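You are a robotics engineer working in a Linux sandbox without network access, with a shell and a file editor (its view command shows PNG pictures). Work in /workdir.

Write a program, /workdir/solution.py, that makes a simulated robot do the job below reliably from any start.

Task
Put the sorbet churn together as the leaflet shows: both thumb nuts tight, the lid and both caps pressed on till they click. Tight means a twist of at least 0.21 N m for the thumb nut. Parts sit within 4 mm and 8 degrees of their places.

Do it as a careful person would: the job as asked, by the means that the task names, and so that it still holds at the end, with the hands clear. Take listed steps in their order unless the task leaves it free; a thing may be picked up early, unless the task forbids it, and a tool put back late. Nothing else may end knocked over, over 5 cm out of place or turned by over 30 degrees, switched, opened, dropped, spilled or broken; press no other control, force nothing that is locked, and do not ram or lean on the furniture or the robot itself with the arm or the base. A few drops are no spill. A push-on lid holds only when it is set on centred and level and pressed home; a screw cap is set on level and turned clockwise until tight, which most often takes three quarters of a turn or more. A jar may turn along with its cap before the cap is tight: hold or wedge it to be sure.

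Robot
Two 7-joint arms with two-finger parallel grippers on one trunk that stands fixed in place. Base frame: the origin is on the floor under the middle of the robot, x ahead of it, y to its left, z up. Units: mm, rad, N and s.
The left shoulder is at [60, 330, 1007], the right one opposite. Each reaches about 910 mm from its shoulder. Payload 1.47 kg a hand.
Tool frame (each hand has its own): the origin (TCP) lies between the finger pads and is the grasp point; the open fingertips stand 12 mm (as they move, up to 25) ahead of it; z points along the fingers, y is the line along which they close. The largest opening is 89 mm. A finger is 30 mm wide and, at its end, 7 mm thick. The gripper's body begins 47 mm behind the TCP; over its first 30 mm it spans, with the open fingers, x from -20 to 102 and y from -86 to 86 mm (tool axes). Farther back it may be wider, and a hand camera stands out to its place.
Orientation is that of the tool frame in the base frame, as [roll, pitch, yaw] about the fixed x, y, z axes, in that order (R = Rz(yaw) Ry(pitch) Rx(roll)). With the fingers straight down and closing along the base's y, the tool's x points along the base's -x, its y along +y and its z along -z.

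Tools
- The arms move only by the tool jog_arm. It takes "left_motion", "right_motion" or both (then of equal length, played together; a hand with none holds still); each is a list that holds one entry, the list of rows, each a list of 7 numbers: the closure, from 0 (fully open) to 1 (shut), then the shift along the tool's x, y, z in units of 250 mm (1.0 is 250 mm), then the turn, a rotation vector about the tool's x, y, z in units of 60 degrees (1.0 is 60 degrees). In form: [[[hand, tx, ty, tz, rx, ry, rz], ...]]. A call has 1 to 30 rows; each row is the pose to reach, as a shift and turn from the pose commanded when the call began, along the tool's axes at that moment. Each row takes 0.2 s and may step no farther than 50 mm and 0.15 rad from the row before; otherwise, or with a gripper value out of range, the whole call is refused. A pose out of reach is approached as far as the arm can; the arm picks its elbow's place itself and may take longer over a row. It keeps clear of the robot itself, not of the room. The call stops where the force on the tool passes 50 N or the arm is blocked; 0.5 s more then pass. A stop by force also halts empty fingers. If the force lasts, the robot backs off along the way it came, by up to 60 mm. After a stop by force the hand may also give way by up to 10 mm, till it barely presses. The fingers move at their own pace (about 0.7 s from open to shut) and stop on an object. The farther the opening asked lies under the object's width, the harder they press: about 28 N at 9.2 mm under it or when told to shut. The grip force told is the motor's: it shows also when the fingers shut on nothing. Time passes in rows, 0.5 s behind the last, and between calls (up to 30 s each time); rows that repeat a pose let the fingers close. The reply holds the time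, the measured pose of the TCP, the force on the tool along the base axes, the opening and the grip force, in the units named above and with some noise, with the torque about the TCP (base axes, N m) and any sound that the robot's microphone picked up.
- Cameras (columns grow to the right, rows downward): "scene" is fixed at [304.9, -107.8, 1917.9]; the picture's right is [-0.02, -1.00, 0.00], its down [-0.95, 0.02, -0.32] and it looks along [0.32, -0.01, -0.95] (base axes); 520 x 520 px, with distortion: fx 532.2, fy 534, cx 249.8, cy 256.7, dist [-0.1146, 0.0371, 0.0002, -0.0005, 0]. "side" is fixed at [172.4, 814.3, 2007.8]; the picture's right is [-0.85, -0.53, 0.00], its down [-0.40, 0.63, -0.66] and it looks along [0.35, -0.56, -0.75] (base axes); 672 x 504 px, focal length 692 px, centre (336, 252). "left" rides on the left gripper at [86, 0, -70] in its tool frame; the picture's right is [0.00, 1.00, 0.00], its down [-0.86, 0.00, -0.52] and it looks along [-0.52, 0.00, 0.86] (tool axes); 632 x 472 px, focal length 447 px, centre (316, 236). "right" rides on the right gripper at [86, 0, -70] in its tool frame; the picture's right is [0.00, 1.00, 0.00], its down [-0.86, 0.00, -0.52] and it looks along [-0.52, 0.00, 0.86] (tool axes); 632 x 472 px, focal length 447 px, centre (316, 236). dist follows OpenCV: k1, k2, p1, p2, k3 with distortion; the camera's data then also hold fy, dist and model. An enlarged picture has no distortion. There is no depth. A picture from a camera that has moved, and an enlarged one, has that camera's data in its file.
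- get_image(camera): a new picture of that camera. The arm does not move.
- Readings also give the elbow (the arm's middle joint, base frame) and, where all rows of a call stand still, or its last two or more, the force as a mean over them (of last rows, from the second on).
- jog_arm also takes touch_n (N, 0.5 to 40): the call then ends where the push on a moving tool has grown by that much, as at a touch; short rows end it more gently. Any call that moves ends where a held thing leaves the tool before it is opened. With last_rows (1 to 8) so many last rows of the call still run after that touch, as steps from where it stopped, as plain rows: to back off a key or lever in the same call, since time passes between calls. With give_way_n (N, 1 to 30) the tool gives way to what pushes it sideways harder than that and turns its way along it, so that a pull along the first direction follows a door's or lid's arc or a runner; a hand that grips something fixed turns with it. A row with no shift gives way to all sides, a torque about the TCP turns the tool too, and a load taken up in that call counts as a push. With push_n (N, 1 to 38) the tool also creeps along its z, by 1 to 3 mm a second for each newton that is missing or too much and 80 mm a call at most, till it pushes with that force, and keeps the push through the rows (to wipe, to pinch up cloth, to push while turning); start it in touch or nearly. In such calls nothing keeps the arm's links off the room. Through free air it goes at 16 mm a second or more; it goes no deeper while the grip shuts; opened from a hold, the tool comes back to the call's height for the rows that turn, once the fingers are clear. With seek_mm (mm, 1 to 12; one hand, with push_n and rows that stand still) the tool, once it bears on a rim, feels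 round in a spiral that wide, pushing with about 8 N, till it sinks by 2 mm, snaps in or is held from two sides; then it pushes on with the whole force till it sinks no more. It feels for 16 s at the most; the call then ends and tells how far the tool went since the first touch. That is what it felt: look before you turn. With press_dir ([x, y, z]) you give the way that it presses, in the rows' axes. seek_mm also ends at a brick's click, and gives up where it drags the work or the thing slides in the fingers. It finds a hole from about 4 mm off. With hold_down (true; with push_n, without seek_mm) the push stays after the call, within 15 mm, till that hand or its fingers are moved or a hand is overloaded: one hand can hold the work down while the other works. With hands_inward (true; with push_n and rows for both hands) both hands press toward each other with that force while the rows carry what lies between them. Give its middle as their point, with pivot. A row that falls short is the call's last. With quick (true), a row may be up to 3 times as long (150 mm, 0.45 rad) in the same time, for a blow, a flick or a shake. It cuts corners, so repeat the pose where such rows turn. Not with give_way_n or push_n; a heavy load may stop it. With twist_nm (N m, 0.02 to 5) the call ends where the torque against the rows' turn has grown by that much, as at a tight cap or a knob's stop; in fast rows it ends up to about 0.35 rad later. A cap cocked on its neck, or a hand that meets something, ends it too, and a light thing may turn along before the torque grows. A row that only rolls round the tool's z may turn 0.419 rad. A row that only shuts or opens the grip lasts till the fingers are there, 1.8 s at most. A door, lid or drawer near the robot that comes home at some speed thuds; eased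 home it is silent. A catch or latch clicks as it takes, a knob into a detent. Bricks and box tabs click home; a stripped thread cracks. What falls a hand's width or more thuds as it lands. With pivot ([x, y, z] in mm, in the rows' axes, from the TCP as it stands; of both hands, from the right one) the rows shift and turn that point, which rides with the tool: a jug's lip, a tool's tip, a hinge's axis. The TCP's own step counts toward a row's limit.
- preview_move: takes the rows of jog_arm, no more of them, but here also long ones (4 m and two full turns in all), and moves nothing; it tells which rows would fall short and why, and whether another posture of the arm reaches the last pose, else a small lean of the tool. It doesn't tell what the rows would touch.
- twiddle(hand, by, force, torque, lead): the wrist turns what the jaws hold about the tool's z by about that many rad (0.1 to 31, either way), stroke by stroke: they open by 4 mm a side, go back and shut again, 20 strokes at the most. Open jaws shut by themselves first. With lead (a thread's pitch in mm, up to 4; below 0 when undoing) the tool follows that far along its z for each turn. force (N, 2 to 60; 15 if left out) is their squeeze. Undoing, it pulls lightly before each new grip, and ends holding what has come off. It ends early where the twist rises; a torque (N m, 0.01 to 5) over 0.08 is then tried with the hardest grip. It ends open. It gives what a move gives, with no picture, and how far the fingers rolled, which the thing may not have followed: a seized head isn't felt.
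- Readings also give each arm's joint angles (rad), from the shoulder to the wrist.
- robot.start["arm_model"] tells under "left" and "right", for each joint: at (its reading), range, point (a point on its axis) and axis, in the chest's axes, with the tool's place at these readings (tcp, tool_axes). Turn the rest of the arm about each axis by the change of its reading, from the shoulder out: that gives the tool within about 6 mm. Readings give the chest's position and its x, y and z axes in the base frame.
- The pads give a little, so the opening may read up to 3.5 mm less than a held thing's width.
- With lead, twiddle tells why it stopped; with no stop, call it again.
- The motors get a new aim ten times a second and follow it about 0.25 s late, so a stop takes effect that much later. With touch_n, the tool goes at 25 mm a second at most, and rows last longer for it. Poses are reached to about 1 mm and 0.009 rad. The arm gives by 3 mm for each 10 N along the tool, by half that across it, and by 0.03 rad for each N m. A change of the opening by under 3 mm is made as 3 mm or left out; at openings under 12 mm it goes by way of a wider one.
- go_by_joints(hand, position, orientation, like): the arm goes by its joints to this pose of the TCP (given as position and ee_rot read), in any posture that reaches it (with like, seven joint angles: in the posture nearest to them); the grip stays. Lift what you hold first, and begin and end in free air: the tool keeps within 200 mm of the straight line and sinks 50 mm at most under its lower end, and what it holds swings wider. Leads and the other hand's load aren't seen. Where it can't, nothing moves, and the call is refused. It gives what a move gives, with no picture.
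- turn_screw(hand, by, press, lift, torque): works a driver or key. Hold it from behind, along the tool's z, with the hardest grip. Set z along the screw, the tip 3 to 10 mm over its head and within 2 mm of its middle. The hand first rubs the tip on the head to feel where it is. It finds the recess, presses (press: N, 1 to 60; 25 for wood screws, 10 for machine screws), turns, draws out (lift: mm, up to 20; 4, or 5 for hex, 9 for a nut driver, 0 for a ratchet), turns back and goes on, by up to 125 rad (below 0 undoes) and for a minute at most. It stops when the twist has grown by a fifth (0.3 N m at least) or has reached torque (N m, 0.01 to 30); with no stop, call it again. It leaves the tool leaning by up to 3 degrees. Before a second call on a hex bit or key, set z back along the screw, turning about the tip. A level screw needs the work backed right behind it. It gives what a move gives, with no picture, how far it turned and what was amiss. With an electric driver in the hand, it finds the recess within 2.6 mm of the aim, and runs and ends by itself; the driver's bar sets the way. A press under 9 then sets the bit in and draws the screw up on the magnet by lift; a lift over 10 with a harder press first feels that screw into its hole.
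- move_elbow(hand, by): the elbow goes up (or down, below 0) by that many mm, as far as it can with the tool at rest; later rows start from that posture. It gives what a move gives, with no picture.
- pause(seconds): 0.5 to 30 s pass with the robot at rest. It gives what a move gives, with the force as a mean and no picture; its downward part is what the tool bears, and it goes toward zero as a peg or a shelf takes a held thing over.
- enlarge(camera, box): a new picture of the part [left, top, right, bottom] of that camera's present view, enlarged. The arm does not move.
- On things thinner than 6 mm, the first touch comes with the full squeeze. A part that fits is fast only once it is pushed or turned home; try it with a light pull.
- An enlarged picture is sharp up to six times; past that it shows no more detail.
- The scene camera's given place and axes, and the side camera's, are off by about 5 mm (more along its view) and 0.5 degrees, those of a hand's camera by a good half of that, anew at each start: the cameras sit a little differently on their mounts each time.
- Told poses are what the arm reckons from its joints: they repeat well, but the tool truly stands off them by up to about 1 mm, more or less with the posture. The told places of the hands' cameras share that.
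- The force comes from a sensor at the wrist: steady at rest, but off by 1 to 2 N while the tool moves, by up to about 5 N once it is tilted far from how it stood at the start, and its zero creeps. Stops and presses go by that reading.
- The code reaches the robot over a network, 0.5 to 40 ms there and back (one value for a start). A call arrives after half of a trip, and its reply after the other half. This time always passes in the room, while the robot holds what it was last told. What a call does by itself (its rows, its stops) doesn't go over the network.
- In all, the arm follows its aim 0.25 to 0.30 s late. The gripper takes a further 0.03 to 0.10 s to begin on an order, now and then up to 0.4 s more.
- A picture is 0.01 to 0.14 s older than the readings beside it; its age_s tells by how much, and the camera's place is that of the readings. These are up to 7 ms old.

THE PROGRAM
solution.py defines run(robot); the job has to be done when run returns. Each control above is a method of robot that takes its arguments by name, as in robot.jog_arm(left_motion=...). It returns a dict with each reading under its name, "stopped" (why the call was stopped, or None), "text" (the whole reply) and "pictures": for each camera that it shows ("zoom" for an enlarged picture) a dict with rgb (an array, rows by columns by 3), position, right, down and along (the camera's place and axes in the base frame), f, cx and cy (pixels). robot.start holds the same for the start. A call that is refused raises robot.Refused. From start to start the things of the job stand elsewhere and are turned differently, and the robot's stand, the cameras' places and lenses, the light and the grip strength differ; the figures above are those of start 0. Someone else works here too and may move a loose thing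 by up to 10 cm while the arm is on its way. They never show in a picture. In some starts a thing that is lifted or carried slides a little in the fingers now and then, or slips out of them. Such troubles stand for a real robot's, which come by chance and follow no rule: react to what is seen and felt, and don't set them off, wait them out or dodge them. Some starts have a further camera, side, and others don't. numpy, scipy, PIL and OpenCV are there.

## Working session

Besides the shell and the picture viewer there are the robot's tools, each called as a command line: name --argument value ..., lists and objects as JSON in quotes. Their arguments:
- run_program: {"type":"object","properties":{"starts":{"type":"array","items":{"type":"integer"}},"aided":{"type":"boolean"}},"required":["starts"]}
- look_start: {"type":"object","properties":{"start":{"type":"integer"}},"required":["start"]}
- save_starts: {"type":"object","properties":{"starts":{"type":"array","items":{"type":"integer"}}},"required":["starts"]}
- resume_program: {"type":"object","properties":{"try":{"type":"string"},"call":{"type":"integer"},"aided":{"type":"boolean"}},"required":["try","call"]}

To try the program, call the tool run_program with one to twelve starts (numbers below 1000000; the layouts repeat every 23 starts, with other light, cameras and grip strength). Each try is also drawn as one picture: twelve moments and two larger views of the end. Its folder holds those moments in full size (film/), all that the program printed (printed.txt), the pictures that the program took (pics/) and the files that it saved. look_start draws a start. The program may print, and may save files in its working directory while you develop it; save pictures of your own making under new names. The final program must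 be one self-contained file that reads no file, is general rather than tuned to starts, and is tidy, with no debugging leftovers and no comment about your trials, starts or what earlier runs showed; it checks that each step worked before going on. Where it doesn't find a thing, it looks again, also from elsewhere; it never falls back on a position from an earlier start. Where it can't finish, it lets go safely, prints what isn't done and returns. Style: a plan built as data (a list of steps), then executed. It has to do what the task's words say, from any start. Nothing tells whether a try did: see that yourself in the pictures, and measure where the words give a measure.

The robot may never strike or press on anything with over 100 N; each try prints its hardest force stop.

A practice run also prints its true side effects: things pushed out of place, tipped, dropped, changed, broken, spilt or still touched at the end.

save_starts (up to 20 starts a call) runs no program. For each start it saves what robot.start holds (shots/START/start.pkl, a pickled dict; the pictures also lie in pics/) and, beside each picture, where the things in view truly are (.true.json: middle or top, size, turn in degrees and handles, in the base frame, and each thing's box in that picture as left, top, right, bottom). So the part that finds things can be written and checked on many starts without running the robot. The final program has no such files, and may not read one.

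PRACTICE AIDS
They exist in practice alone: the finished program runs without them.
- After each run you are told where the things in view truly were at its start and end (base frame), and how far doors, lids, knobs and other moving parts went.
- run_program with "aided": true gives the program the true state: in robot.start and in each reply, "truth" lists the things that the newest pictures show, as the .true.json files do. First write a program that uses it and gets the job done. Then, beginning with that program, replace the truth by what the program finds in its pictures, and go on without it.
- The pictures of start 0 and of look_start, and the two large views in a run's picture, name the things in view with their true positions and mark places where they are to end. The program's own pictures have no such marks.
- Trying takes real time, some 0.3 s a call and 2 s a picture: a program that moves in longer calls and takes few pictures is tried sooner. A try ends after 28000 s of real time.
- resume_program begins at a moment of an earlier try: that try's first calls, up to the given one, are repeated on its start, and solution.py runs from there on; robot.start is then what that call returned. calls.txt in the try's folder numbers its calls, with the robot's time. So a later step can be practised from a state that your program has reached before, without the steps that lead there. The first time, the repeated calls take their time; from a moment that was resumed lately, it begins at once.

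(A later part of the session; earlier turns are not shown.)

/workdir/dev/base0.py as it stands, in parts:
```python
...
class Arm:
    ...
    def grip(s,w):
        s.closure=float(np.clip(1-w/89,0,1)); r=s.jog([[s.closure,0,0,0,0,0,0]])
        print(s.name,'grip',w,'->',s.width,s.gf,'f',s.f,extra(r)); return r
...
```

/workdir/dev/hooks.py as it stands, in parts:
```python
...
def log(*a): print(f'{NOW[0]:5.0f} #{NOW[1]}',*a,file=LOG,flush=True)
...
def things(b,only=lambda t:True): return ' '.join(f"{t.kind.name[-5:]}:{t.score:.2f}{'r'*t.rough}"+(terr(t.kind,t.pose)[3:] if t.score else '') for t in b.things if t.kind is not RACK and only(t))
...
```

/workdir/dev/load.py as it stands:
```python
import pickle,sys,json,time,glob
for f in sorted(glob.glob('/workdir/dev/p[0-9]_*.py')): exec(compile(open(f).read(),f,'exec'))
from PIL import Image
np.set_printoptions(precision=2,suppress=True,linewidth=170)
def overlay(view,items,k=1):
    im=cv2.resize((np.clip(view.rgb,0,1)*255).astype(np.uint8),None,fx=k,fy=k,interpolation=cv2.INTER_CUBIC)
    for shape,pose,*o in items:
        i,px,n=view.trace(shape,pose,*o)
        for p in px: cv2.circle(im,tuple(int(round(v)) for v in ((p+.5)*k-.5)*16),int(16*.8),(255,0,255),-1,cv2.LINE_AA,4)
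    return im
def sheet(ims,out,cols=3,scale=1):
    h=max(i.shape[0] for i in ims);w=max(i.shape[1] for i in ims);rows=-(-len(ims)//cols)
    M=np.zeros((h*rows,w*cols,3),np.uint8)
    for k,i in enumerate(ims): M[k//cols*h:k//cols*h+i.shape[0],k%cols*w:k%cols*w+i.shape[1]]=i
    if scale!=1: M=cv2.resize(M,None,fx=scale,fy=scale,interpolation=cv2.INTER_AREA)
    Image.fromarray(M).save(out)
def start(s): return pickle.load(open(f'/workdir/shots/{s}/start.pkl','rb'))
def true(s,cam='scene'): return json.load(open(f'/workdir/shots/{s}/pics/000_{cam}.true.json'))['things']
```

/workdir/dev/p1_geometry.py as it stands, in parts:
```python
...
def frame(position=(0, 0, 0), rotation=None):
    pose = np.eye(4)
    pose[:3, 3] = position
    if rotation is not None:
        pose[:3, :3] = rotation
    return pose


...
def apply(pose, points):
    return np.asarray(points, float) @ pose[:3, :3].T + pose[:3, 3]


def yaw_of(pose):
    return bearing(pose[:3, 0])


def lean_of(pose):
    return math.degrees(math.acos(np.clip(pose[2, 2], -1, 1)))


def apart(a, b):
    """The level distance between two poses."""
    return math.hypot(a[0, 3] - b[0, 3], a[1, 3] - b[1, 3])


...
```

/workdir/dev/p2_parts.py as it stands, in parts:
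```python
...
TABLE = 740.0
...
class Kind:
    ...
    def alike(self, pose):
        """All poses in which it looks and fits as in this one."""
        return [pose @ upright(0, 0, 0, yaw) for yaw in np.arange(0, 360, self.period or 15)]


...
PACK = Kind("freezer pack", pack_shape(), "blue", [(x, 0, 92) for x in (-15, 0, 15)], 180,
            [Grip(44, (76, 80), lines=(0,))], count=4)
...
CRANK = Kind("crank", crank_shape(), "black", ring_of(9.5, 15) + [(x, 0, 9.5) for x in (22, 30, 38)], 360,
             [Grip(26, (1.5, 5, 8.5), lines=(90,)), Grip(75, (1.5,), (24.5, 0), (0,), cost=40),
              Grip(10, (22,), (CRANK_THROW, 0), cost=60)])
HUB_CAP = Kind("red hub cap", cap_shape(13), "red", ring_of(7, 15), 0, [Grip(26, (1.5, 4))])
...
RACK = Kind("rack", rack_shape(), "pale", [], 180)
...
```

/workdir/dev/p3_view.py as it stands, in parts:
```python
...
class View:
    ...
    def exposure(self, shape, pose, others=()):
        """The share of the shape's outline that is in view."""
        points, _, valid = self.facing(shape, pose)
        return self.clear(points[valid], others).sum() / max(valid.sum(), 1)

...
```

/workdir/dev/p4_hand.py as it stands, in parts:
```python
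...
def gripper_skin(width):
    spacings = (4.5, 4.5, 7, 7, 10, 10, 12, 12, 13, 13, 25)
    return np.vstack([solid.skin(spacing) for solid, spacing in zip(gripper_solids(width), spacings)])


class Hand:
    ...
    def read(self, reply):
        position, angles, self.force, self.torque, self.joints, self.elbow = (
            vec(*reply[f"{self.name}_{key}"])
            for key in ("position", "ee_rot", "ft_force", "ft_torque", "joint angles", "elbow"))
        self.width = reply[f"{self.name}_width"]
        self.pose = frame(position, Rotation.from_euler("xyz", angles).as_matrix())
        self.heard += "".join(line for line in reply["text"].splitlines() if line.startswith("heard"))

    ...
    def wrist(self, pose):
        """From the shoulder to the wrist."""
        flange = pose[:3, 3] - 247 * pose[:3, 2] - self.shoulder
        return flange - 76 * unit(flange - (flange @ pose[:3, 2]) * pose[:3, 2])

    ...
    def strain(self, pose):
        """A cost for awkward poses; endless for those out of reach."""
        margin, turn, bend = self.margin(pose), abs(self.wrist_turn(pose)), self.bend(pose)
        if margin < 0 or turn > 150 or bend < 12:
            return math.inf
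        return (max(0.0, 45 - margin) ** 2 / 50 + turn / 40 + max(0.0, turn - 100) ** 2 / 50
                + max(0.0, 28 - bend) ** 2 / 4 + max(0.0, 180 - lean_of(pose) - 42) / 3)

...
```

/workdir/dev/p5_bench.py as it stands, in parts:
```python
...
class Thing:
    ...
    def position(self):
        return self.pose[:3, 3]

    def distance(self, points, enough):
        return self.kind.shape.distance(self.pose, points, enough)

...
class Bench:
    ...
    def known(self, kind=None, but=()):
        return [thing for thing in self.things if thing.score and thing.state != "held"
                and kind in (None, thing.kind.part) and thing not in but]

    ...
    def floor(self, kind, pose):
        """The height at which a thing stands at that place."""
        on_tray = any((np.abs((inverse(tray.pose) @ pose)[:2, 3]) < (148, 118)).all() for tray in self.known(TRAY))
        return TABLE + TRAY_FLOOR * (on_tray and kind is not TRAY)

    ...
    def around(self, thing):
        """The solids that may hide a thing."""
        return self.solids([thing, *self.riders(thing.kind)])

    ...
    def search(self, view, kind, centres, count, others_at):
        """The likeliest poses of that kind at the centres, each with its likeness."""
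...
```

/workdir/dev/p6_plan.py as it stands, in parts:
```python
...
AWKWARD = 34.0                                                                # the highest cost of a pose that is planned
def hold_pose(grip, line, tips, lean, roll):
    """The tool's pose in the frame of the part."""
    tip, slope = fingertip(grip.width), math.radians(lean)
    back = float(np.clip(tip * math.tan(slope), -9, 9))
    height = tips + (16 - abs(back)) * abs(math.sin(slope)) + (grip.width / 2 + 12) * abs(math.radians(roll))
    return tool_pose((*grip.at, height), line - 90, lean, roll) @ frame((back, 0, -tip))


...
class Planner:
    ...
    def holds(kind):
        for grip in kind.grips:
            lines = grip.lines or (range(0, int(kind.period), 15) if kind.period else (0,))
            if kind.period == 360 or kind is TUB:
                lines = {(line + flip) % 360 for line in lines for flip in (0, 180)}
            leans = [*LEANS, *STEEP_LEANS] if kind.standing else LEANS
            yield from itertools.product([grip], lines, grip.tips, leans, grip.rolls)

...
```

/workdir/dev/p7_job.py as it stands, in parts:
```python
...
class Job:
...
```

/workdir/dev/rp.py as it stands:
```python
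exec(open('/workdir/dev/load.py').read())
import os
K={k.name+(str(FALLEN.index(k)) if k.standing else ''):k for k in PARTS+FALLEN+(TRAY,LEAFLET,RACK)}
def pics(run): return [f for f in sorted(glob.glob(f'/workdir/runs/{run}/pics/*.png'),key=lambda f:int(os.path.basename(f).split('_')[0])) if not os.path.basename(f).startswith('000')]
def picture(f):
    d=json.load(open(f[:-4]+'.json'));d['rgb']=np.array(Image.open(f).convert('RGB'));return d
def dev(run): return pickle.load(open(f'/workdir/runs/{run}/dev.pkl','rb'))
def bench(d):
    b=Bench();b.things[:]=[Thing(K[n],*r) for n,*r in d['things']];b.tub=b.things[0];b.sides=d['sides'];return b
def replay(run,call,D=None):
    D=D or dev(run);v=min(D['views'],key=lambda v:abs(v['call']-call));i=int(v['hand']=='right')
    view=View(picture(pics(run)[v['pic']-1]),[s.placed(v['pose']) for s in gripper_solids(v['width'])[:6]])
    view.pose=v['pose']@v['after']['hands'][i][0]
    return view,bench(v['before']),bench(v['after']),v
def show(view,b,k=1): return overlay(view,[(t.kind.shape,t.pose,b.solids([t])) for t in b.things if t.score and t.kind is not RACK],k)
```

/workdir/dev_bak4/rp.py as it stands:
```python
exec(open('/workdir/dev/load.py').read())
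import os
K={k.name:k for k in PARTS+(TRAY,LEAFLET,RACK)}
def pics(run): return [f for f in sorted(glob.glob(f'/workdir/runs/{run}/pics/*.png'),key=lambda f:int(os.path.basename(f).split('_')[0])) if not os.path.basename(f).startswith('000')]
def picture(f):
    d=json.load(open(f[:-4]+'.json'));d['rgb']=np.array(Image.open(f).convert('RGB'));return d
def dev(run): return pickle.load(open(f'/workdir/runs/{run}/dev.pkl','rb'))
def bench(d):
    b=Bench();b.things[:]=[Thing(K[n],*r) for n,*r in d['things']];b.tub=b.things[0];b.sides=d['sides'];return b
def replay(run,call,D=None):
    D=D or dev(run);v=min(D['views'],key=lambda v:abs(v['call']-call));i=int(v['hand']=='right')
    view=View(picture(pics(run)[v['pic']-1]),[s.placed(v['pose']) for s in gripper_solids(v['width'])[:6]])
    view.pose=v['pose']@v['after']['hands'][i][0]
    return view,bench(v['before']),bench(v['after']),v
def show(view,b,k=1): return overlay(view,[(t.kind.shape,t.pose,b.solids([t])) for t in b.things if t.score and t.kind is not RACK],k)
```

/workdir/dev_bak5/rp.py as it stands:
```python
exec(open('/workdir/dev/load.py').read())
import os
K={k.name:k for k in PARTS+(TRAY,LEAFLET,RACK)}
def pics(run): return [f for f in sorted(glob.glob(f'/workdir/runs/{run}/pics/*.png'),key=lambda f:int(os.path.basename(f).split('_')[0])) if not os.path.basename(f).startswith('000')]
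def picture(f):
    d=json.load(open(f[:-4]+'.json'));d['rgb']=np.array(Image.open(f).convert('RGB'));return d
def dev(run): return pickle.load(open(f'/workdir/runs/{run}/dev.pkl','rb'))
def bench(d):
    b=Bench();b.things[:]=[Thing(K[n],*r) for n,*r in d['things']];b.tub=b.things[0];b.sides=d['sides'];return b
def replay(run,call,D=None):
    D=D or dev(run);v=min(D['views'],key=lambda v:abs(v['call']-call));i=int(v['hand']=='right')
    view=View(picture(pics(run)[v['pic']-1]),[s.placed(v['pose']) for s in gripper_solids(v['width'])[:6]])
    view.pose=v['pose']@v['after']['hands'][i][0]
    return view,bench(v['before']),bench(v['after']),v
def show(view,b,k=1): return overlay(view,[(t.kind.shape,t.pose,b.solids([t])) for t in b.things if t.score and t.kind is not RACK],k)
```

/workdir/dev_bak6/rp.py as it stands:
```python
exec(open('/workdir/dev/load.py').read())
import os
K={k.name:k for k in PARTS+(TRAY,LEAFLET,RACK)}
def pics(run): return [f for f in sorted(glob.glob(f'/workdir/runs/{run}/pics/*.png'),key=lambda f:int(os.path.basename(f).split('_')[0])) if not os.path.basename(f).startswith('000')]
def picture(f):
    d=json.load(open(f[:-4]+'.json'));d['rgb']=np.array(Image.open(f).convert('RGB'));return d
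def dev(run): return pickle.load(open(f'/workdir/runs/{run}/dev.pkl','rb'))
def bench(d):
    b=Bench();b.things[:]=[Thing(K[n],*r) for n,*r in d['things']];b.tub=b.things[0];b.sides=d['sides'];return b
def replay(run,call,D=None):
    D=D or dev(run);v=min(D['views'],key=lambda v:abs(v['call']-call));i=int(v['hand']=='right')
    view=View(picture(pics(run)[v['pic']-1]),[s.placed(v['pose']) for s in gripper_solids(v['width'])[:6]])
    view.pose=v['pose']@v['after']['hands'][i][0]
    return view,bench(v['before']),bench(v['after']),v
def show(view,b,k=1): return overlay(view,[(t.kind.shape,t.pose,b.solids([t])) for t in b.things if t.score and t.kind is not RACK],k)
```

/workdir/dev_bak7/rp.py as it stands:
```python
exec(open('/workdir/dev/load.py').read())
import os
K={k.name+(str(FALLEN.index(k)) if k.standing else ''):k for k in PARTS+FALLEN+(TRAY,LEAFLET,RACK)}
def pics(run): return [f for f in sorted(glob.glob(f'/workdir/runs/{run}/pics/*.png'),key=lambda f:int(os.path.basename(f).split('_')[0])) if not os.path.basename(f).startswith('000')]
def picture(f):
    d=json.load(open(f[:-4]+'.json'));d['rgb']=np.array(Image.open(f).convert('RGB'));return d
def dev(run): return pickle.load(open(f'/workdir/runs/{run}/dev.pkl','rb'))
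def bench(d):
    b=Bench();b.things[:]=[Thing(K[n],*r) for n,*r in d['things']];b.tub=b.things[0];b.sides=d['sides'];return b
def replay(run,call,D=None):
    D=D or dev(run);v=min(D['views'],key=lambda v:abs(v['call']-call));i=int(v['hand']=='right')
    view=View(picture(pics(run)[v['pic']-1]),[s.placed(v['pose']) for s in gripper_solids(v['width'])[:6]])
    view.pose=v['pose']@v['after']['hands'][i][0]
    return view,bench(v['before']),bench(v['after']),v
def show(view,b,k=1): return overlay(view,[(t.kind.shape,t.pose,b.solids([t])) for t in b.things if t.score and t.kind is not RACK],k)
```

```bash
cd /workdir; f=runs/026_start111/log.txt; grep -n -A14 "#320    insert False" $f | cut -c1-250 | tail -13; echo; f=runs/026_start132/log.txt; sed -n 9,16p $f | cut -c1-700; echo; f=runs/026_start122/log.txt; grep -B6 -A1 "TROUBLE" $f | cut -c1-220 | head -60;  f=runs/026_start116/log.txt; grep -B9 -A1 "TROUBLE" $f | cut -c1-220; cd dev; cat > t.py <<'E'
exec(open('rp.py').read())
ims=[]
for run,call in (('026_start111',275),('026_start111',280),('026_start111',285),('026_start132',660),('026_start132',40),('026_start118',445)):
    view,b0,b1,v=replay(run,call);ims.append(show(view,b1));print(run,v['call'])
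sheet(ims,'t.png',3)
E
python3 t.py
```

```text
116-  599 #326       refit tub 0.00 by [0. 0. 0. 0. 0. 0.] err[-0.1  0.4 -0.1] yaw0.4
117-  607 #330    sink True off [ 0.4  0.3 -0.3] f [0.3 0.1 0.3]
118-  613 #331       touch [695.2 -38.1 893.4] [ 0.6 -0.1 -0.5]
119-  614 #333    in grip 0.13 by [ 0. -0.  0. -0.  0. -0.] err[ 39.  -22.9 -34.5] yaw-0.7 T82/0
120-  616 #334       press 8 {} [696.5 -38.7 888.2] [ 0.8 -1.1  5.7]
121-  620 #339       touch [696.  -38.3 887.2] [-0.2  0.   0.1]
122-  621 #341    in grip 0.18 by [ 0.  0.  0. -0. -0. -0.] err[ 39.4 -24.1 -43.6] yaw-0.7 T95/0
123-  623 #342       press 8 {} [698.  -38.7 883.5] [ 0.7 -1.2  5.5]
124-  626 #346    sink True off [ 3.9 -1.7 16.6] f [-0.2 -0.7  2. ]
125-  627 #347    insert True off [ 3.8 -1.5 16.9] [696.5 -38.2 884. ] h-31 t29 w 43.5
126-  630 #351       refit freezer pack 0.00 by [0. 0. 0. 0. 0. 0.] err[ 62.3 -36.9  -4.6] yaw-4.4 T16/0
127-  634 #354       refit freezer pack 0.00 by [0. 0. 0. 0. 0. 0.] err[ 62.7 -37.   -4.6] yaw-4.6 T16/0
128-  634 #354    TROUBLE the freezer pack is not in its seat

  100 #38       refit tub 0.84 by [-0.7  1.7  0.  -0.   0.  -0.3] err[-3.6  5.4  0.2] yaw-1.7
  100 #38       seek 5s tray:1.00[  8.3 593.8  -7.7] yaw4.7 tray:1.00[ 0.9 -0.2 -7.4] yaw0.3
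  100 #38       refit tub 0.00 by [0. 0. 0. 0. 0. 0.] err[-3.6  5.4  0.2] yaw-1.7
  100 #38       seek 0s tub:0.84[-3.6  5.4  0.2] yaw-1.7
  100 #38       refit tub 0.78 by [-0.6  1.3 -0.  -0.   0.  -0.3] err[-4.2  6.7  0.2] yaw-2.0
  100 #38       seek 0s tub:0.78[-4.2  6.7  0.2] yaw-2.0
  100 #38       refit tub 0.00 by [0. 0. 0. 0. 0. 0.] err[-4.2  6.7  0.2] yaw-2.0
  100 #38       seek 2s s bar:0.69[-1.4  0.  -0. ] yaw-0.4

  109 #46 DRAW THE TUB WITHIN REACH (real 731s cpu 127)
  109 #46    spot 3.1s [678.7 -68.1 739.9] h9 t-0 -> ('[661.7 -70.1 739.9] h-70 t-0', np.float64(0.3))
  109 #46    plan 0.5s right [643.1 -24.8 827.7] h39 t18 open60 at[-28.   48.5] margin137 berth10.0 score0.95 err[-0.3  0.9 -0.1] yaw0.4
  145 #52    plan 0.2s right [643.2 -25.1 827.8] h40 t18 open60 at[-28.   48.5] margin137 berth10.0 score0.94 err[-0.1  0.7 -0.1] yaw0.6
  152 #56    plan 0.2s right [643.2 -24.9 827.8] h40 t18 open60 at[-28.   48.5] margin137 berth10.0 score0.91 err[-0.1  1.   0. ] yaw0.6
  161 #60       touch [643.8 -25.7 835.1] [-0.2  0.2  0.8]
  161 #60    TROUBLE the fingers met something beside the tub
  175 #69       seek 2s tub:0.97[2.2 1.7 0.1] yaw0.2
--
 1002 #489       refit tub 0.00 by [0. 0. 0. 0. 0. 0.] err[1.  0.8 0.4] yaw-0.3
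 1008 #492    straddle left height 0.2 [626.6  11.4 914.8] h-29 t-0 [-0.1  0.8  0.6] err[0.7 1.3 1.1]
 1019 #493       < twiddle fingers rolled: 0.017 | strokes: 2 | stopped: the twist at the wrist rose to the torque asked for
 1030 #502    straddle left height 0.1 [626.5  11.4 914.8] h-29 t0 [0.  0.7 0.4] err[0.4 1.5 0.9]
 1030 #502 RIGHT THUMB NUT ONTO ITS STUD (real 1990s cpu 224)
 1030 #502    plan 1.2s left [588.9 302.3 781.9] h-75 t30 open42 at[0. 0.] margin219 berth3.2 score0.78 err[1.1 0.9 0.5]
 1030 #502    TROUBLE there is no free way for the hand
 1049 #511       seek 5s tub:0.80[1.4 0.3 0.3] yaw0.1
--
 1080 #527     5s tub:0.73[0.6 5.  0.3] yaw-0.8 lid:0.96[0.9 6.  0.5] s bar:0.90[0.1 5.9 0.3] yaw-0.7  pack:1.00[-0.5  4.2 -0.1] yaw-1.1  pack:1.00[-1.3  5.5 -0.1] yaw-0.8  pack:1.00[ 1.1  6.8 -0.1] yaw-1.9  pack:0.85[ 1
 1080 #527    plan 1.2s left [588.7 302.2 781.9] h-75 t30 open42 at[0. 0.] margin220 berth3.2 score0.95 err[0.9 0.8 0.5]
 1090 #531    plan 1.2s left [588.3 302.3 781.9] h-75 t30 open42 at[0. 0.] margin220 berth3.5 score0.86 err[0.5 0.9 0.5]
 1097 #535    plan 1.0s left [588.2 302.1 782. ] h-75 t30 open42 at[0. 0.] margin220 berth3.6 score0.82 err[0.4 0.7 0.5]
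 1106 #542    in grip0 0.93 by [ 0.5  0.2 -0.   0.   0.  -0.2] err[0.  1.2 0.8]
 1106 #542    grabbed w 26.5 f [-1.2  0.1  0.5] [ 0.   0.5 -0.1  2.   0.9  0.8 -2.1]
 1107 #543    TROUBLE there is no free way for the hand
 1111 #544    TROUBLE there is no free way for the hand
 1114 #545    TROUBLE there is no free way for the hand
 1118 #546       touch [588.7 301.9 782.2] [-1.1  0.4  0.2]
 1124 #550    plan 1.1s left [589.1 301.  782.2] h-75 t30 open42 at[0. 0.] margin220 berth2.9 score0.82 err[0.4 0.5 0.7]
 1124 #550    TROUBLE there is no free way for the hand
 1136 #556       seek 6s tub:0.82[1.6 0.5 0.3] yaw0.2
  406 #203 FREEZER PACK 3 INTO ITS SLOT (real 1310s cpu 166)
  406 #203    plan 0.2s None
  406 #203    plan 0.1s right [ 720.  -310.   850.2] h90 t12 open58 at[0. 0.] margin58 berth10.0 score0.97 err[111.    9.   -0.5] yaw-2.0
  406 #203    plan 0.1s right [ 720.  -310.   850.2] h0 t12 open58 at[0. 0.] margin110 berth10.0 score0.97 err[111.    9.   -0.5] yaw88.0
  406 #203    plan 0.1s right [ 690.  -310.   850.2] h0 t12 open58 at[0. 0.] margin140 berth10.0 score0.97 err[81.   9.  -0.5] yaw88.0
  406 #203    plan 0.2s right [ 720.  -340.   850.2] h-90 t12 open58 at[0. 0.] margin57 berth10.0 score0.97 err[111.  -21.   -0.5] yaw-2.0
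  406 #203    plan 0.1s right [ 720.  -340.   850.2] h0 t12 open58 at[0. 0.] margin110 berth10.0 score0.97 err[111.  -21.   -0.5] yaw88.0
  406 #203    plan 0.1s right [ 690.  -340.   850.2] h0 t12 open58 at[0. 0.] margin140 berth10.0 score0.97 err[ 81.  -21.   -0.5] yaw88.0
  406 #203    plan 0.5s None
  406 #203    TROUBLE the freezer pack can't be gripped where it stands
  458 #230       seek 5s addle:0.82[-0.2 -0.1 -0.5] yaw0.0
026_start111 275
026_start111 280
026_start111 285
026_start132 654
026_start132 38
026_start118 445
```

View /workdir/dev/t.png

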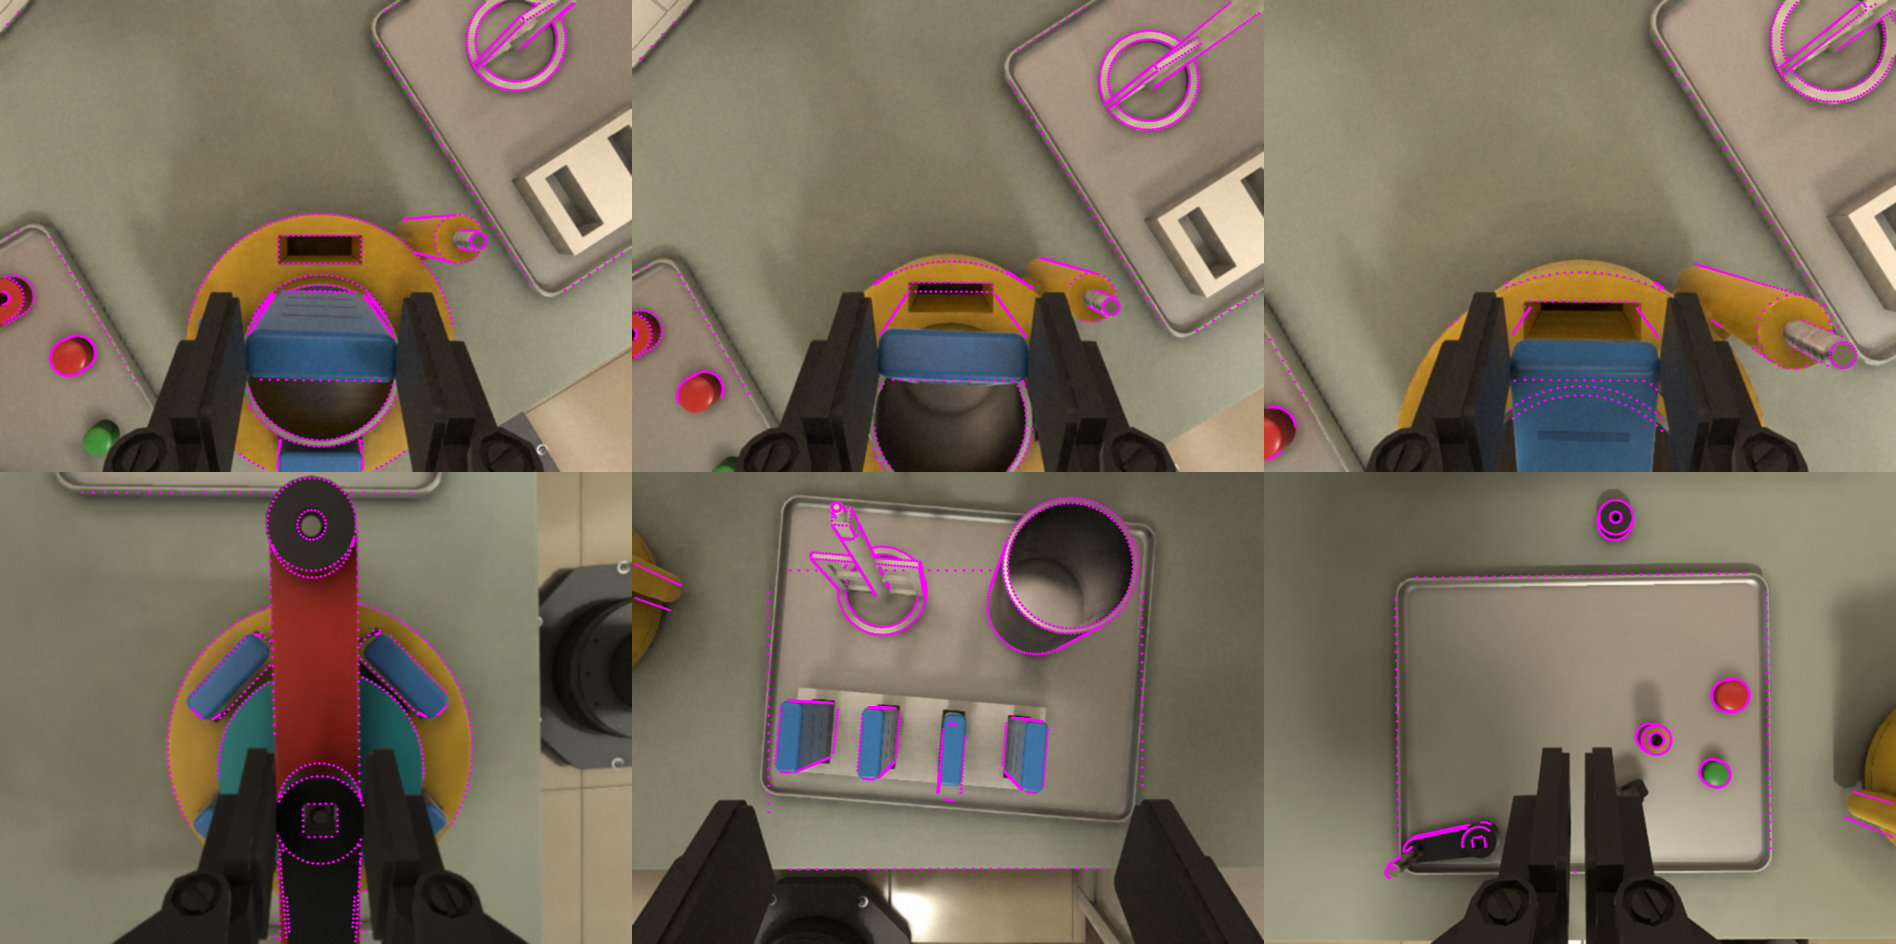

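```bash
cd /workdir/dev; cat > t.py <<'E'
exec(open('f3.py').read().split("if __name__")[0])
import collections
def why(run,call,kind):
    D=dev(run);name,d=D['states'][call];b=bench(d);job=Job(R);job.bench=job.planner.bench=b;P=job.planner
    print(name,b.sides,[(t.kind.name,t.position.round().tolist(),round(yaw_of(t.pose)),t.state,t.askew) for t in b.known() if t.state!='fitted' and t.kind is not RACK])
    for th in [t for t in b.known(kind) if t.state=='loose']:
      c=collections.Counter()
      for hold in P.holds(kind):
        for a in kind.alike(th.pose):
            p=a@hold_pose(*hold)
            for h in job.hands:
                if h.strain(p)<AWKWARD:
                    pts=apply(p,gripper_skin(round(hold[0].width+6)));w=h.shoulder+h.wrist(p);lo=pts[pts[:,2].argmin()]
                    r='floor' if lo[2]<b.floor(None,frame(lo))+.3 else 'wrist' if w[2]<TABLE+250 and any(t.distance(w[None],80)<80 for t in b.known()) else min([(10,'ok')]+[(t.distance(pts,10),t.kind.name) for t in b.known(but=[th])])
                    c[r if isinstance(r,str) else r[1] if r[0]<1.5 else 'ok']+=1
      print(th.position,c)
why('026_start132',668,HUB_CAP)
why('026_start116',203,PACK)
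E
python3 t.py
```

```text
red cap pressed onto the hub (np.float32(-546.67786), np.float32(540.4984)) [('tub', [658.0, -21.0, 740.0], 87, 'loose', False), ('red hub cap', [712.0, 156.0, 738.0], 0, 'loose', True), ('wooden grip', [707.0, 285.0, 744.0], 0, 'loose', False), ('green grip cap', [649.0, 166.0, 744.0], 0, 'loose', False), ('leaflet', [953.0, 115.0, 740.0], 16, 'loose', False), ('tray', [690.0, 271.0, 740.0], 90, 'loose', False), ('tray', [681.0, -321.0, 740.0], 85, 'loose', False)]
[712.07 156.2  737.91] Counter({'floor': 254})
freezer pack 3 into its slot (np.float32(-508.95953), np.float32(597.6315)) [('tub', [626.0, 29.0, 740.0], 88, 'loose', False), ('lid', [659.0, 393.0, 744.0], 0, 'loose', False), ('cross bar', [769.0, 311.0, 744.0], 90, 'loose', False), ('freezer pack', [608.0, -319.0, 744.0], 0, 'loose', False), ('freezer pack', [609.0, -319.0, 744.0], 0, 'loose', False), ('paddle', [721.0, -200.0, 744.0], 92, 'loose', False), ('crank', [596.0, 320.0, 744.0], -90, 'loose', False), ('thumb nut', [698.0, 288.0, 744.0], 0, 'loose', False), ('thumb nut', [823.0, 254.0, 740.0], 0, 'loose', False), ('red hub cap', [710.0, 202.0, 744.0], 0, 'loose', False), ('wooden grip', [643.0, 252.0, 744.0], 0, 'loose', False), ('green grip cap', [648.0, 215.0, 744.0], 0, 'loose', False), ('leaflet', [912.0, 236.0, 740.0], 12, 'loose', False), ('tray', [688.0, 321.0, 740.0], 90, 'loose', False), ('tray', [673.0, -266.0, 740.0], 92, 'loose', False)]
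[ 607.97 -319.22  744.01] Counter({'ok': 36})
[ 608.73 -319.19  744.  ] Counter({'ok': 36})
```

```bash
cd /workdir/dev; cat > t.py <<'E'
exec(open('rp.py').read())
import glob
ims=[]
for run in sorted(glob.glob('../runs/026_*')+glob.glob('../runs/024_*')):
    run=run[8:];D=dev(run)
    for v in D['views']:
        for i,(a,b) in enumerate(zip(v['before']['things'],v['after']['things'])):
            if a[2] and b[2] and a[3]==b[3]=='loose' and not a[4] and a[0] not in('tray','leaflet','tub') and (apart(a[1],b[1])>6 or a[5]!=b[5]):
                k=K[a[0]];view,b0,b1,_=replay(run,v['call'],D);t=b0.things[i]
                tt=[x for x in v['truth'] if k.name.split()[-1] in x['name'] and k.name.split()[0] in x['name']]
                c=lambda p:apply(p,(24.5 if k is CRANK else 0,0,k.top/2))
                x=min(tt,key=lambda x:np.linalg.norm(c(a[1])-x['centre'])) if tt else None
                print(run,v['call'],a[0],'move',(b[1]-a[1])[:3,3].round(),f'score {a[2]:.2f}>{b[2]:.2f} askew {a[5]}>{b[5]} lean {lean_of(b[1]):.0f} expo {view.exposure(k.shape,t.pose,b0.around(t)):.2f} dist {np.linalg.norm(view.eye-t.position):.0f}',x and (f"err {np.linalg.norm(c(a[1])-x['centre']):.0f}>{np.linalg.norm(c(b[1])-x['centre']):.0f} T{x['tilt']}"))
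E
python3 t.py
```

```text
024_start47 107 freezer pack move [19. 20.  0.] score 0.85>0.59 askew False>False lean 0 expo 0.62 dist 378 err 6>23 T0
024_start47 252 freezer pack move [-8. -0. -0.] score 0.87>0.97 askew False>False lean 0 expo 0.79 dist 328 err 8>1 T0
024_start54 110 freezer pack move [12. -4.  0.] score 0.73>0.58 askew False>False lean 0 expo 0.68 dist 369 err 6>8 T0
024_start54 143 freezer pack move [-7.  2. -0.] score 0.58>0.92 askew False>False lean 0 expo 0.57 dist 360 err 8>1 T0
024_start58 75 freezer pack move [ 2. -6. -0.] score 0.91>0.98 askew False>False lean 0 expo 0.68 dist 413 err 3>3 T0
024_start58 116 freezer pack move [14. 19.  0.] score 0.90>0.56 askew False>False lean 0 expo 0.63 dist 373 err 1>23 T0
024_start58 183 freezer pack move [-14. -18.  -0.] score 0.56>1.00 askew False>False lean 0 expo 0.77 dist 328 err 23>1 T0
024_start59 70 freezer pack move [ 2. -7. -0.] score 0.85>0.89 askew False>False lean 0 expo 0.72 dist 407 err 4>3 T0
024_start59 314 lid move [29. -9.  0.] score 1.00>0.96 askew False>False lean 0 expo 0.80 dist 176 err 30>0 T0
024_start59 388 crank move [ 9. -2. -0.] score 0.82>0.58 askew False>False lean 0 expo 0.55 dist 287 err 1>4 T0
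024_start59 405 crank move [-9.  2.  0.] score 0.58>0.80 askew False>False lean 0 expo 1.00 dist 373 err 4>0 T0
024_start62 357 cross bar move [1. 0. 2.] score 0.82>0.83 askew False>True lean 7 expo 0.81 dist 298 err 1>2 T0
024_start69 74 freezer pack move [-1. -6.  0.] score 0.89>0.93 askew False>False lean 0 expo 0.44 dist 422 err 1>7 T0
024_start69 184 freezer pack move [-0.  7.  0.] score 0.93>0.90 askew False>False lean 0 expo 0.64 dist 359 err 7>1 T0
024_start71 70 freezer pack move [ 5. -5. -0.] score 0.84>0.91 askew False>False lean 0 expo 0.56 dist 413 err 6>3 T0
024_start73 567 wooden grip move [ 1. -6.  0.] score 0.94>0.71 askew False>False lean 0 expo 1.00 dist 528 err 0>6 T0
024_start73 599 wooden grip move [-1.  6.  0.] score 0.71>0.99 askew False>False lean 0 expo 1.00 dist 292 err 6>0 T0
026_start111 119 freezer pack move [19. -3.  0.] score 0.96>0.56 askew False>False lean 0 expo 0.68 dist 374 err 1>19 T0
026_start111 153 freezer pack move [-19.   3.  -0.] score 0.56>0.86 askew False>False lean 0 expo 0.87 dist 341 err 19>1 T0
026_start118 124 freezer pack move [16. 20.  0.] score 0.93>0.58 askew False>False lean 0 expo 0.63 dist 375 err 2>25 T0
026_start118 158 freezer pack move [-15. -21.  -0.] score 0.58>0.96 askew False>False lean 0 expo 0.61 dist 360 err 25>1 T0
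026_start120 101 freezer pack move [11. 22.  0.] score 0.85>0.60 askew False>False lean 0 expo 0.58 dist 368 err 1>24 T0
026_start120 135 freezer pack move [-10. -22.  -0.] score 0.60>0.95 askew False>False lean 0 expo 0.74 dist 350 err 24>1 T0
026_start131 371 cross bar move [-18.  19.   0.] score 0.90>0.66 askew False>False lean 0 expo 0.72 dist 168 err 30>5 T0
026_start132 629 red hub cap move [ 1. -1. -5.] score 0.96>1.00 askew False>True lean 3 expo 1.00 dist 309 err 1>5 T0
026_start132 710 red hub cap move [3. 6. 0.] score 0.98>1.00 askew True>True lean 2 expo 1.00 dist 415 err 6>7 T0
026_start132 731 red hub cap move [3. 6. 0.] score 0.96>1.00 askew True>True lean 2 expo 1.00 dist 415 err 6>7 T0
026_start132 752 red hub cap move [3. 6. 0.] score 0.97>1.00 askew True>True lean 2 expo 1.00 dist 414 err 6>7 T0
026_start62 155 freezer pack move [-1.  8.  0.] score 0.83>0.89 askew False>False lean 0 expo 0.66 dist 385 err 8>1 T0
```

```bash
cd /workdir/dev; cat > t.py <<'E'
import glob,re,collections,numpy as np
L=collections.defaultdict(list)
for f in sorted(glob.glob('../runs/02[0-46]_*/log.txt')):
    ev=[];step=''
    for l in open(f):
        m=re.match(r'\s*\d+ #(\d+) ([A-Z][A-Z 0-9]+) \(real',l)
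        if m: step=m[2].lower()
        m=re.search(r'#(\d+)\s+in grip(0?) ([\d.]+) by \[(.*?)\]',l)
        k=' '.join(step.split()[:3])
        if m:
            v=np.array(m[4].split(),float);L[re.sub(r' \d','',k).replace('left ','').replace('right ','')[:9],m[2]].append((float(m[3]),f[8:-8],m[1]))
            if not m[2] and (np.abs(v[:3]).max()>3 or np.abs(v[3:5]).max()>5): ev.append(f'{k[:14]}:slid{v[2]:.0f}/{v[4]:.0f}')
        if 'slipped' in l: ev.append(f'{k[:14]}:OUT')
    if ev: print(f[8:-8],ev)
for k,v in L.items(): print(k,len(v),'median',np.median([x[0] for x in v]),[x for x in sorted(v)[:4] if x[0]<.55])
E
python3 t.py; cat > t.py <<'E'
exec(open('rp.py').read())
D=dev('026_start116');last=None
for v in D['views']:
    s=[(t[1][:2,3].round().tolist(),round(t[2],2),'r'*t[4],t[3][0]) for t in v['after']['things'] if t[0]=='freezer pack' and t[3]=='loose']
    if v['call']<210 and (v['call']<45 or v['call']>130): print(v['call'],s)
E
python3 t.py
```

```text
020_start0 ['freezer pack 3:slid5/1', 'cross bar over:slid4/0', 'left thumb nut:slid2/-2', 'right thumb nu:slid6/-0']
020_start18 ['cross bar over:slid4/0']
020_start9 ['cross bar over:slid4/1', 'green cap pres:slid4/6']
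021_start25 ['freezer pack 2:OUT', 'freezer pack 3:OUT', 'freezer pack 3:slid-5/0']
021_start26 ['freezer pack 1:slid-7/0']
021_start28 ['freezer pack 1:slid-5/0']
021_start32 ['freezer pack 1:slid-12/-0', 'freezer pack 4:slid-7/-0']
021_start34 ['freezer pack 3:slid-4/0']
021_start37 ['freezer pack 3:slid-5/1']
021_start38 ['canister into :OUT', 'freezer pack 3:slid-11/1']
021_start41 ['freezer pack 3:slid-5/0', 'right thumb nu:slid0/-7', 'right thumb nu:slid-5/-1']
021_start42 ['freezer pack 3:slid-4/1']
022_start23 ['green cap pres:slid1/6']
022_start41 ['freezer pack 4:OUT']
024_start47 ['freezer pack 1:OUT']
024_start58 ['freezer pack 2:OUT']
024_start62 ['freezer pack 1:OUT', 'crank onto the:OUT']
024_start63 ['red cap presse:slid-4/-1']
024_start78 ['crank onto the:slid-0/-5']
026_start110 ['crank onto the:slid-0/-6']
026_start111 ['freezer pack 4:slid-9/0', 'freezer pack 4:slid-0/-2']
026_start118 ['left thumb nut:OUT']
026_start131 ['freezer pack 3:slid-6/-1']
026_start132 ['freezer pack 2:slid-5/-0']
026_start62 ['canister into :OUT', 'green cap pres:slid-8/-1']
('canister ', '') 54 median 0.82 []
('freezer p', '') 216 median 0.87 [(0.11, '026_start111', '280'), (0.13, '026_start111', '333'), (0.18, '026_start111', '341'), (0.21, '026_start111', '285')]
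('paddle in', '') 49 median 0.67 [(0.45, '026_start107', '290'), (0.51, '022_start12', '318')]
('lid press', '') 49 median 0.85 [(0.1, '026_start132', '324'), (0.11, '026_start132', '332')]
('cross bar', '') 59 median 0.81 []
('thumb nut', '') 107 median 0.88 [(0.12, '022_start16', '520'), (0.21, '021_start41', '593'), (0.34, '021_start32', '1048'), (0.54, '021_start41', '581')]
('crank ont', '') 55 median 0.76 [(0.53, '024_start54', '625')]
('red cap p', '') 51 median 0.94 [(0.5, '022_start23', '697'), (0.54, '022_start23', '704')]
('wooden gr', '') 56 median 0.865 [(0.14, '022_start16', '842'), (0.19, '022_start16', '849'), (0.28, '026_start131', '719')]
('green cap', '') 63 median 1.0 [(0.04, '022_start23', '889'), (0.48, '022_start16', '885')]
('draw the ', '0') 46 median 0.565 [(0.07, '022_start6', '76'), (0.08, '022_start41', '55'), (0.1, '022_start10', '72'), (0.1, '026_start107', '66')]
('canister ', '0') 51 median 0.82 []
('freezer p', '0') 199 median 0.95 []
('paddle in', '0') 45 median 0.81 []
('lid press', '0') 44 median 0.905 []
('cross bar', '0') 44 median 0.83 []
('thumb nut', '0') 89 median 0.84 [(0.1, '021_start28', '391'), (0.12, '022_start16', '514')]
('crank ont', '0') 40 median 0.77 [(0.48, '022_start16', '751'), (0.52, '022_start23', '623')]
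('red cap p', '0') 38 median 0.905 []
('wooden gr', '0') 39 median 0.86 []
('green cap', '0') 42 median 0.97 [(0.5, '022_start23', '865')]
('drop gree', '0') 3 median 0.84 []
('drop red ', '0') 3 median 0.95 []
('drop thum', '0') 6 median 0.85 [(0.29, '023_start51', '103')]
('drop wood', '0') 3 median 0.85 []
('drop cran', '0') 3 median 0.73 []
('drop lid', '0') 3 median 0.91 []
('drop cros', '0') 3 median 0.84 []
('drop free', '0') 6 median 0.87 []
('drop padd', '0') 3 median 0.75 []
('drop cani', '0') 3 median 0.84 []
34 [([613.0, -229.0], 0.79, 'r', 'l'), ([612.0, -276.0], 0.85, 'r', 'l'), ([613.0, -325.0], 0.85, 'r', 'l'), ([589.0, -298.0], 0.75, 'r', 'l')]
40 [([605.0, -220.0], 0.83, '', 'l'), ([607.0, -270.0], 0.89, '', 'l'), ([609.0, -320.0], 0.89, '', 'l'), ([589.0, -298.0], 0.75, 'r', 'l')]
43 [([605.0, -219.0], 0.79, '', 'l'), ([607.0, -269.0], 0.93, '', 'l'), ([609.0, -319.0], 0.79, '', 'l'), ([609.0, -318.0], 1.0, '', 'l')]
136 [([605.0, -219.0], 0.78, '', 'l'), ([607.0, -269.0], 0.93, '', 'l'), ([608.0, -319.0], 0.97, '', 'l'), ([609.0, -319.0], 0.91, '', 'l')]
142 [([605.0, -220.0], 0.77, '', 'l'), ([607.0, -270.0], 1.0, '', 'l'), ([608.0, -319.0], 0.97, '', 'l'), ([609.0, -319.0], 0.91, '', 'l')]
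146 [([605.0, -220.0], 0.87, '', 'l'), ([607.0, -271.0], 0.89, '', 'l'), ([608.0, -319.0], 0.97, '', 'l'), ([609.0, -319.0], 0.91, '', 'l')]
153 [([607.0, -271.0], 0.89, '', 'l'), ([608.0, -319.0], 0.97, '', 'l'), ([609.0, -319.0], 0.91, '', 'l')]
159 [([607.0, -271.0], 0.89, '', 'l'), ([608.0, -319.0], 0.97, '', 'l'), ([609.0, -319.0], 0.91, '', 'l')]
169 [([607.0, -271.0], 0.89, '', 'l'), ([608.0, -319.0], 0.97, '', 'l'), ([609.0, -319.0], 0.91, '', 'l')]
175 [([607.0, -269.0], 0.94, '', 'l'), ([608.0, -319.0], 0.97, '', 'l'), ([609.0, -319.0], 0.91, '', 'l')]
179 [([607.0, -270.0], 0.99, '', 'l'), ([608.0, -319.0], 0.97, '', 'l'), ([609.0, -319.0], 0.91, '', 'l')]
186 [([608.0, -319.0], 0.97, '', 'l'), ([609.0, -319.0], 0.91, '', 'l')]
193 [([608.0, -319.0], 0.97, '', 'l'), ([609.0, -319.0], 0.91, '', 'l')]
203 [([608.0, -319.0], 0.97, '', 'l'), ([609.0, -319.0], 0.91, '', 'l')]
```

```bash
cd /workdir/dev; grep -A14 "GREEN CAP" ../runs/026_start62/log.txt | cut -c1-200; grep -A22 "LID PRESSED" ../runs/026_start132/log.txt | cut -c1-200|tail -18; cat > t.py <<'E'
exec(open('rp.py').read())
import re
ims=[]
n=int(re.findall(r'#(\d+)\s+in grip [\d.]+ by \[[^\]]*-8\.',open('../runs/026_start62/log.txt').read())[-1])
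for run,call in (('026_start118',431),('026_start118',450),('026_start118',461),('026_start132',324),('026_start132',332),('026_start62',n)):
    view,b0,b1,v=replay(run,call);ims.append(show(view,b1));print(run,v['call'])
sheet(ims,'t.png',3)
E
python3 t.py
```

```text
 1650 #770 GREEN CAP PRESSED ONTO THE PIN (real 3210s cpu 316)
 1650 #770    plan 1.0s right [655.6 103.3 774.1] h30 t18 open35 at[0. 0.] margin60 berth10.0 score0.78 err[0.6 0.3 0.3]
 1673 #777    plan 0.4s right [654.9 102.  774.1] h30 t18 open35 at[0. 0.] margin62 berth10.0 score1.00 err[-0.1 -1.   0.3]
 1680 #781    plan 0.4s right [654.7 101.8 774.2] h30 t18 open35 at[0. 0.] margin62 berth10.0 score0.99 err[-0.3 -1.2  0.3]
 1688 #788    in grip0 0.98 by [ 0.6  0.2 -0.   0.  -0.  -0.4] err[-0.2 -0.2  0.2] T1/0
 1688 #788    grabbed w 20.9 f [-0.2 -0.1 -0.5] [ 0.5  1.   0.3  1.3 -0.4  0.6  0.3]
 1697 #794    in grip 1.00 by [-1.6  0.1 -8.2  0.1 -0.7 -0.2] err[-0.8 -1.1 -1. ] T4/3
 1697 #794       refit tub 0.79 by [-1.1 -0.3  0.  -0.   0.   0.1] err[-0.  -0.1 -0.1] yaw-0.3
 1697 #794       refit crank 0.93 by [ 0.2  0.2  0.  -0.2 -0.5 -0.1] err[0.  0.1 0.5] yaw0.5 T2/2
 1697 #794       peg [-0.2 -0.   0. ]
 1707 #798    sink True off [ 0.5  0.1 -0.1] f [0.4 0.2 0. ]
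 1709 #799       touch [ 628.2 -139.2  969.5] [ 0.  -0.6  0.4]
 1709 #799    sink True off [ 0.6 -0.7  1.2] f [ 0.1 -0.4  1.4]
 1711 #800       < jog_arm heard: snap
 1711 #800       press 12 {} [ 628.9 -138.7  968. ] [-2.2 -2.3 11.7]
  610 #318    grabbed w 26.0 f [0.  0.5 0.7] [-0.1  0.5  0.1  2.  -0.6  0.6  1.5]
  620 #324    in grip 0.10 by [ 0.  0.  0. -0. -0.  0.] err[ 3.5 -2.2  1.5] T4/0
  620 #324       refit tub 0.86 by [ 0.1 -1.1 -0.1  0.   0.  -0.5] err[-0.1  0.3 -0.1] yaw-0.3
  620 #324       refit paddle 0.65 by [ 0.2  0.  -0.  -0.   0.1  0.3] err[ 0.  -0.6 -0.5] yaw0.3
  620 #324       refit canister 0.98 by [-0. -0.  0.  0. -0. -0.] err[ 0.3 -1.  -0.1]
  626 #328    sink True off [-0.2  0.1  0.6] f [-0.3  0.1  0.1]
  628 #329    sink True off [ 0.2  0.  -0.3] f [0.  0.3 0. ]
  630 #330       touch [659.4 -20.3 937.3] [0.5 0.1 1.5]
  631 #332    in grip 0.11 by [ 0.  0.  0. -0. -0. -0.] err[ 3.2 -1.6  1.4] T4/0
  633 #333       press 8 {} [659.8 -20.7 937.5] [-0.2  0.9  7.8]
  640 #340       touch [660.5 -20.5 937.5] [0.6 0.1 1.6]
  643 #342       touch [660.2 -20.3 937.5] [0.7 0.  1.6]
  646 #344       touch [658.9 -19.6 937.4] [ 1.  -0.3  1.8]
  648 #346       touch [658.3 -20.3 937.7] [ 1.2 -0.1  1.6]
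  651 #348       touch [658.4 -21.9 937.8] [0.6 0.1 1.5]
  659 #350    sink True off [ 1.2 -1.1  0.1] f [0.3 0.2 0.2]
  661 #351       touch [660.5 -21.6 890.7] [ 1.  -0.2  1.6]
  661 #351    sink True off [ 2.3 -1.1  2.9] f [0.2 0.1 0.8]
026_start118 431
026_start118 451
026_start118 461
026_start132 324
026_start132 332
026_start62 794
```

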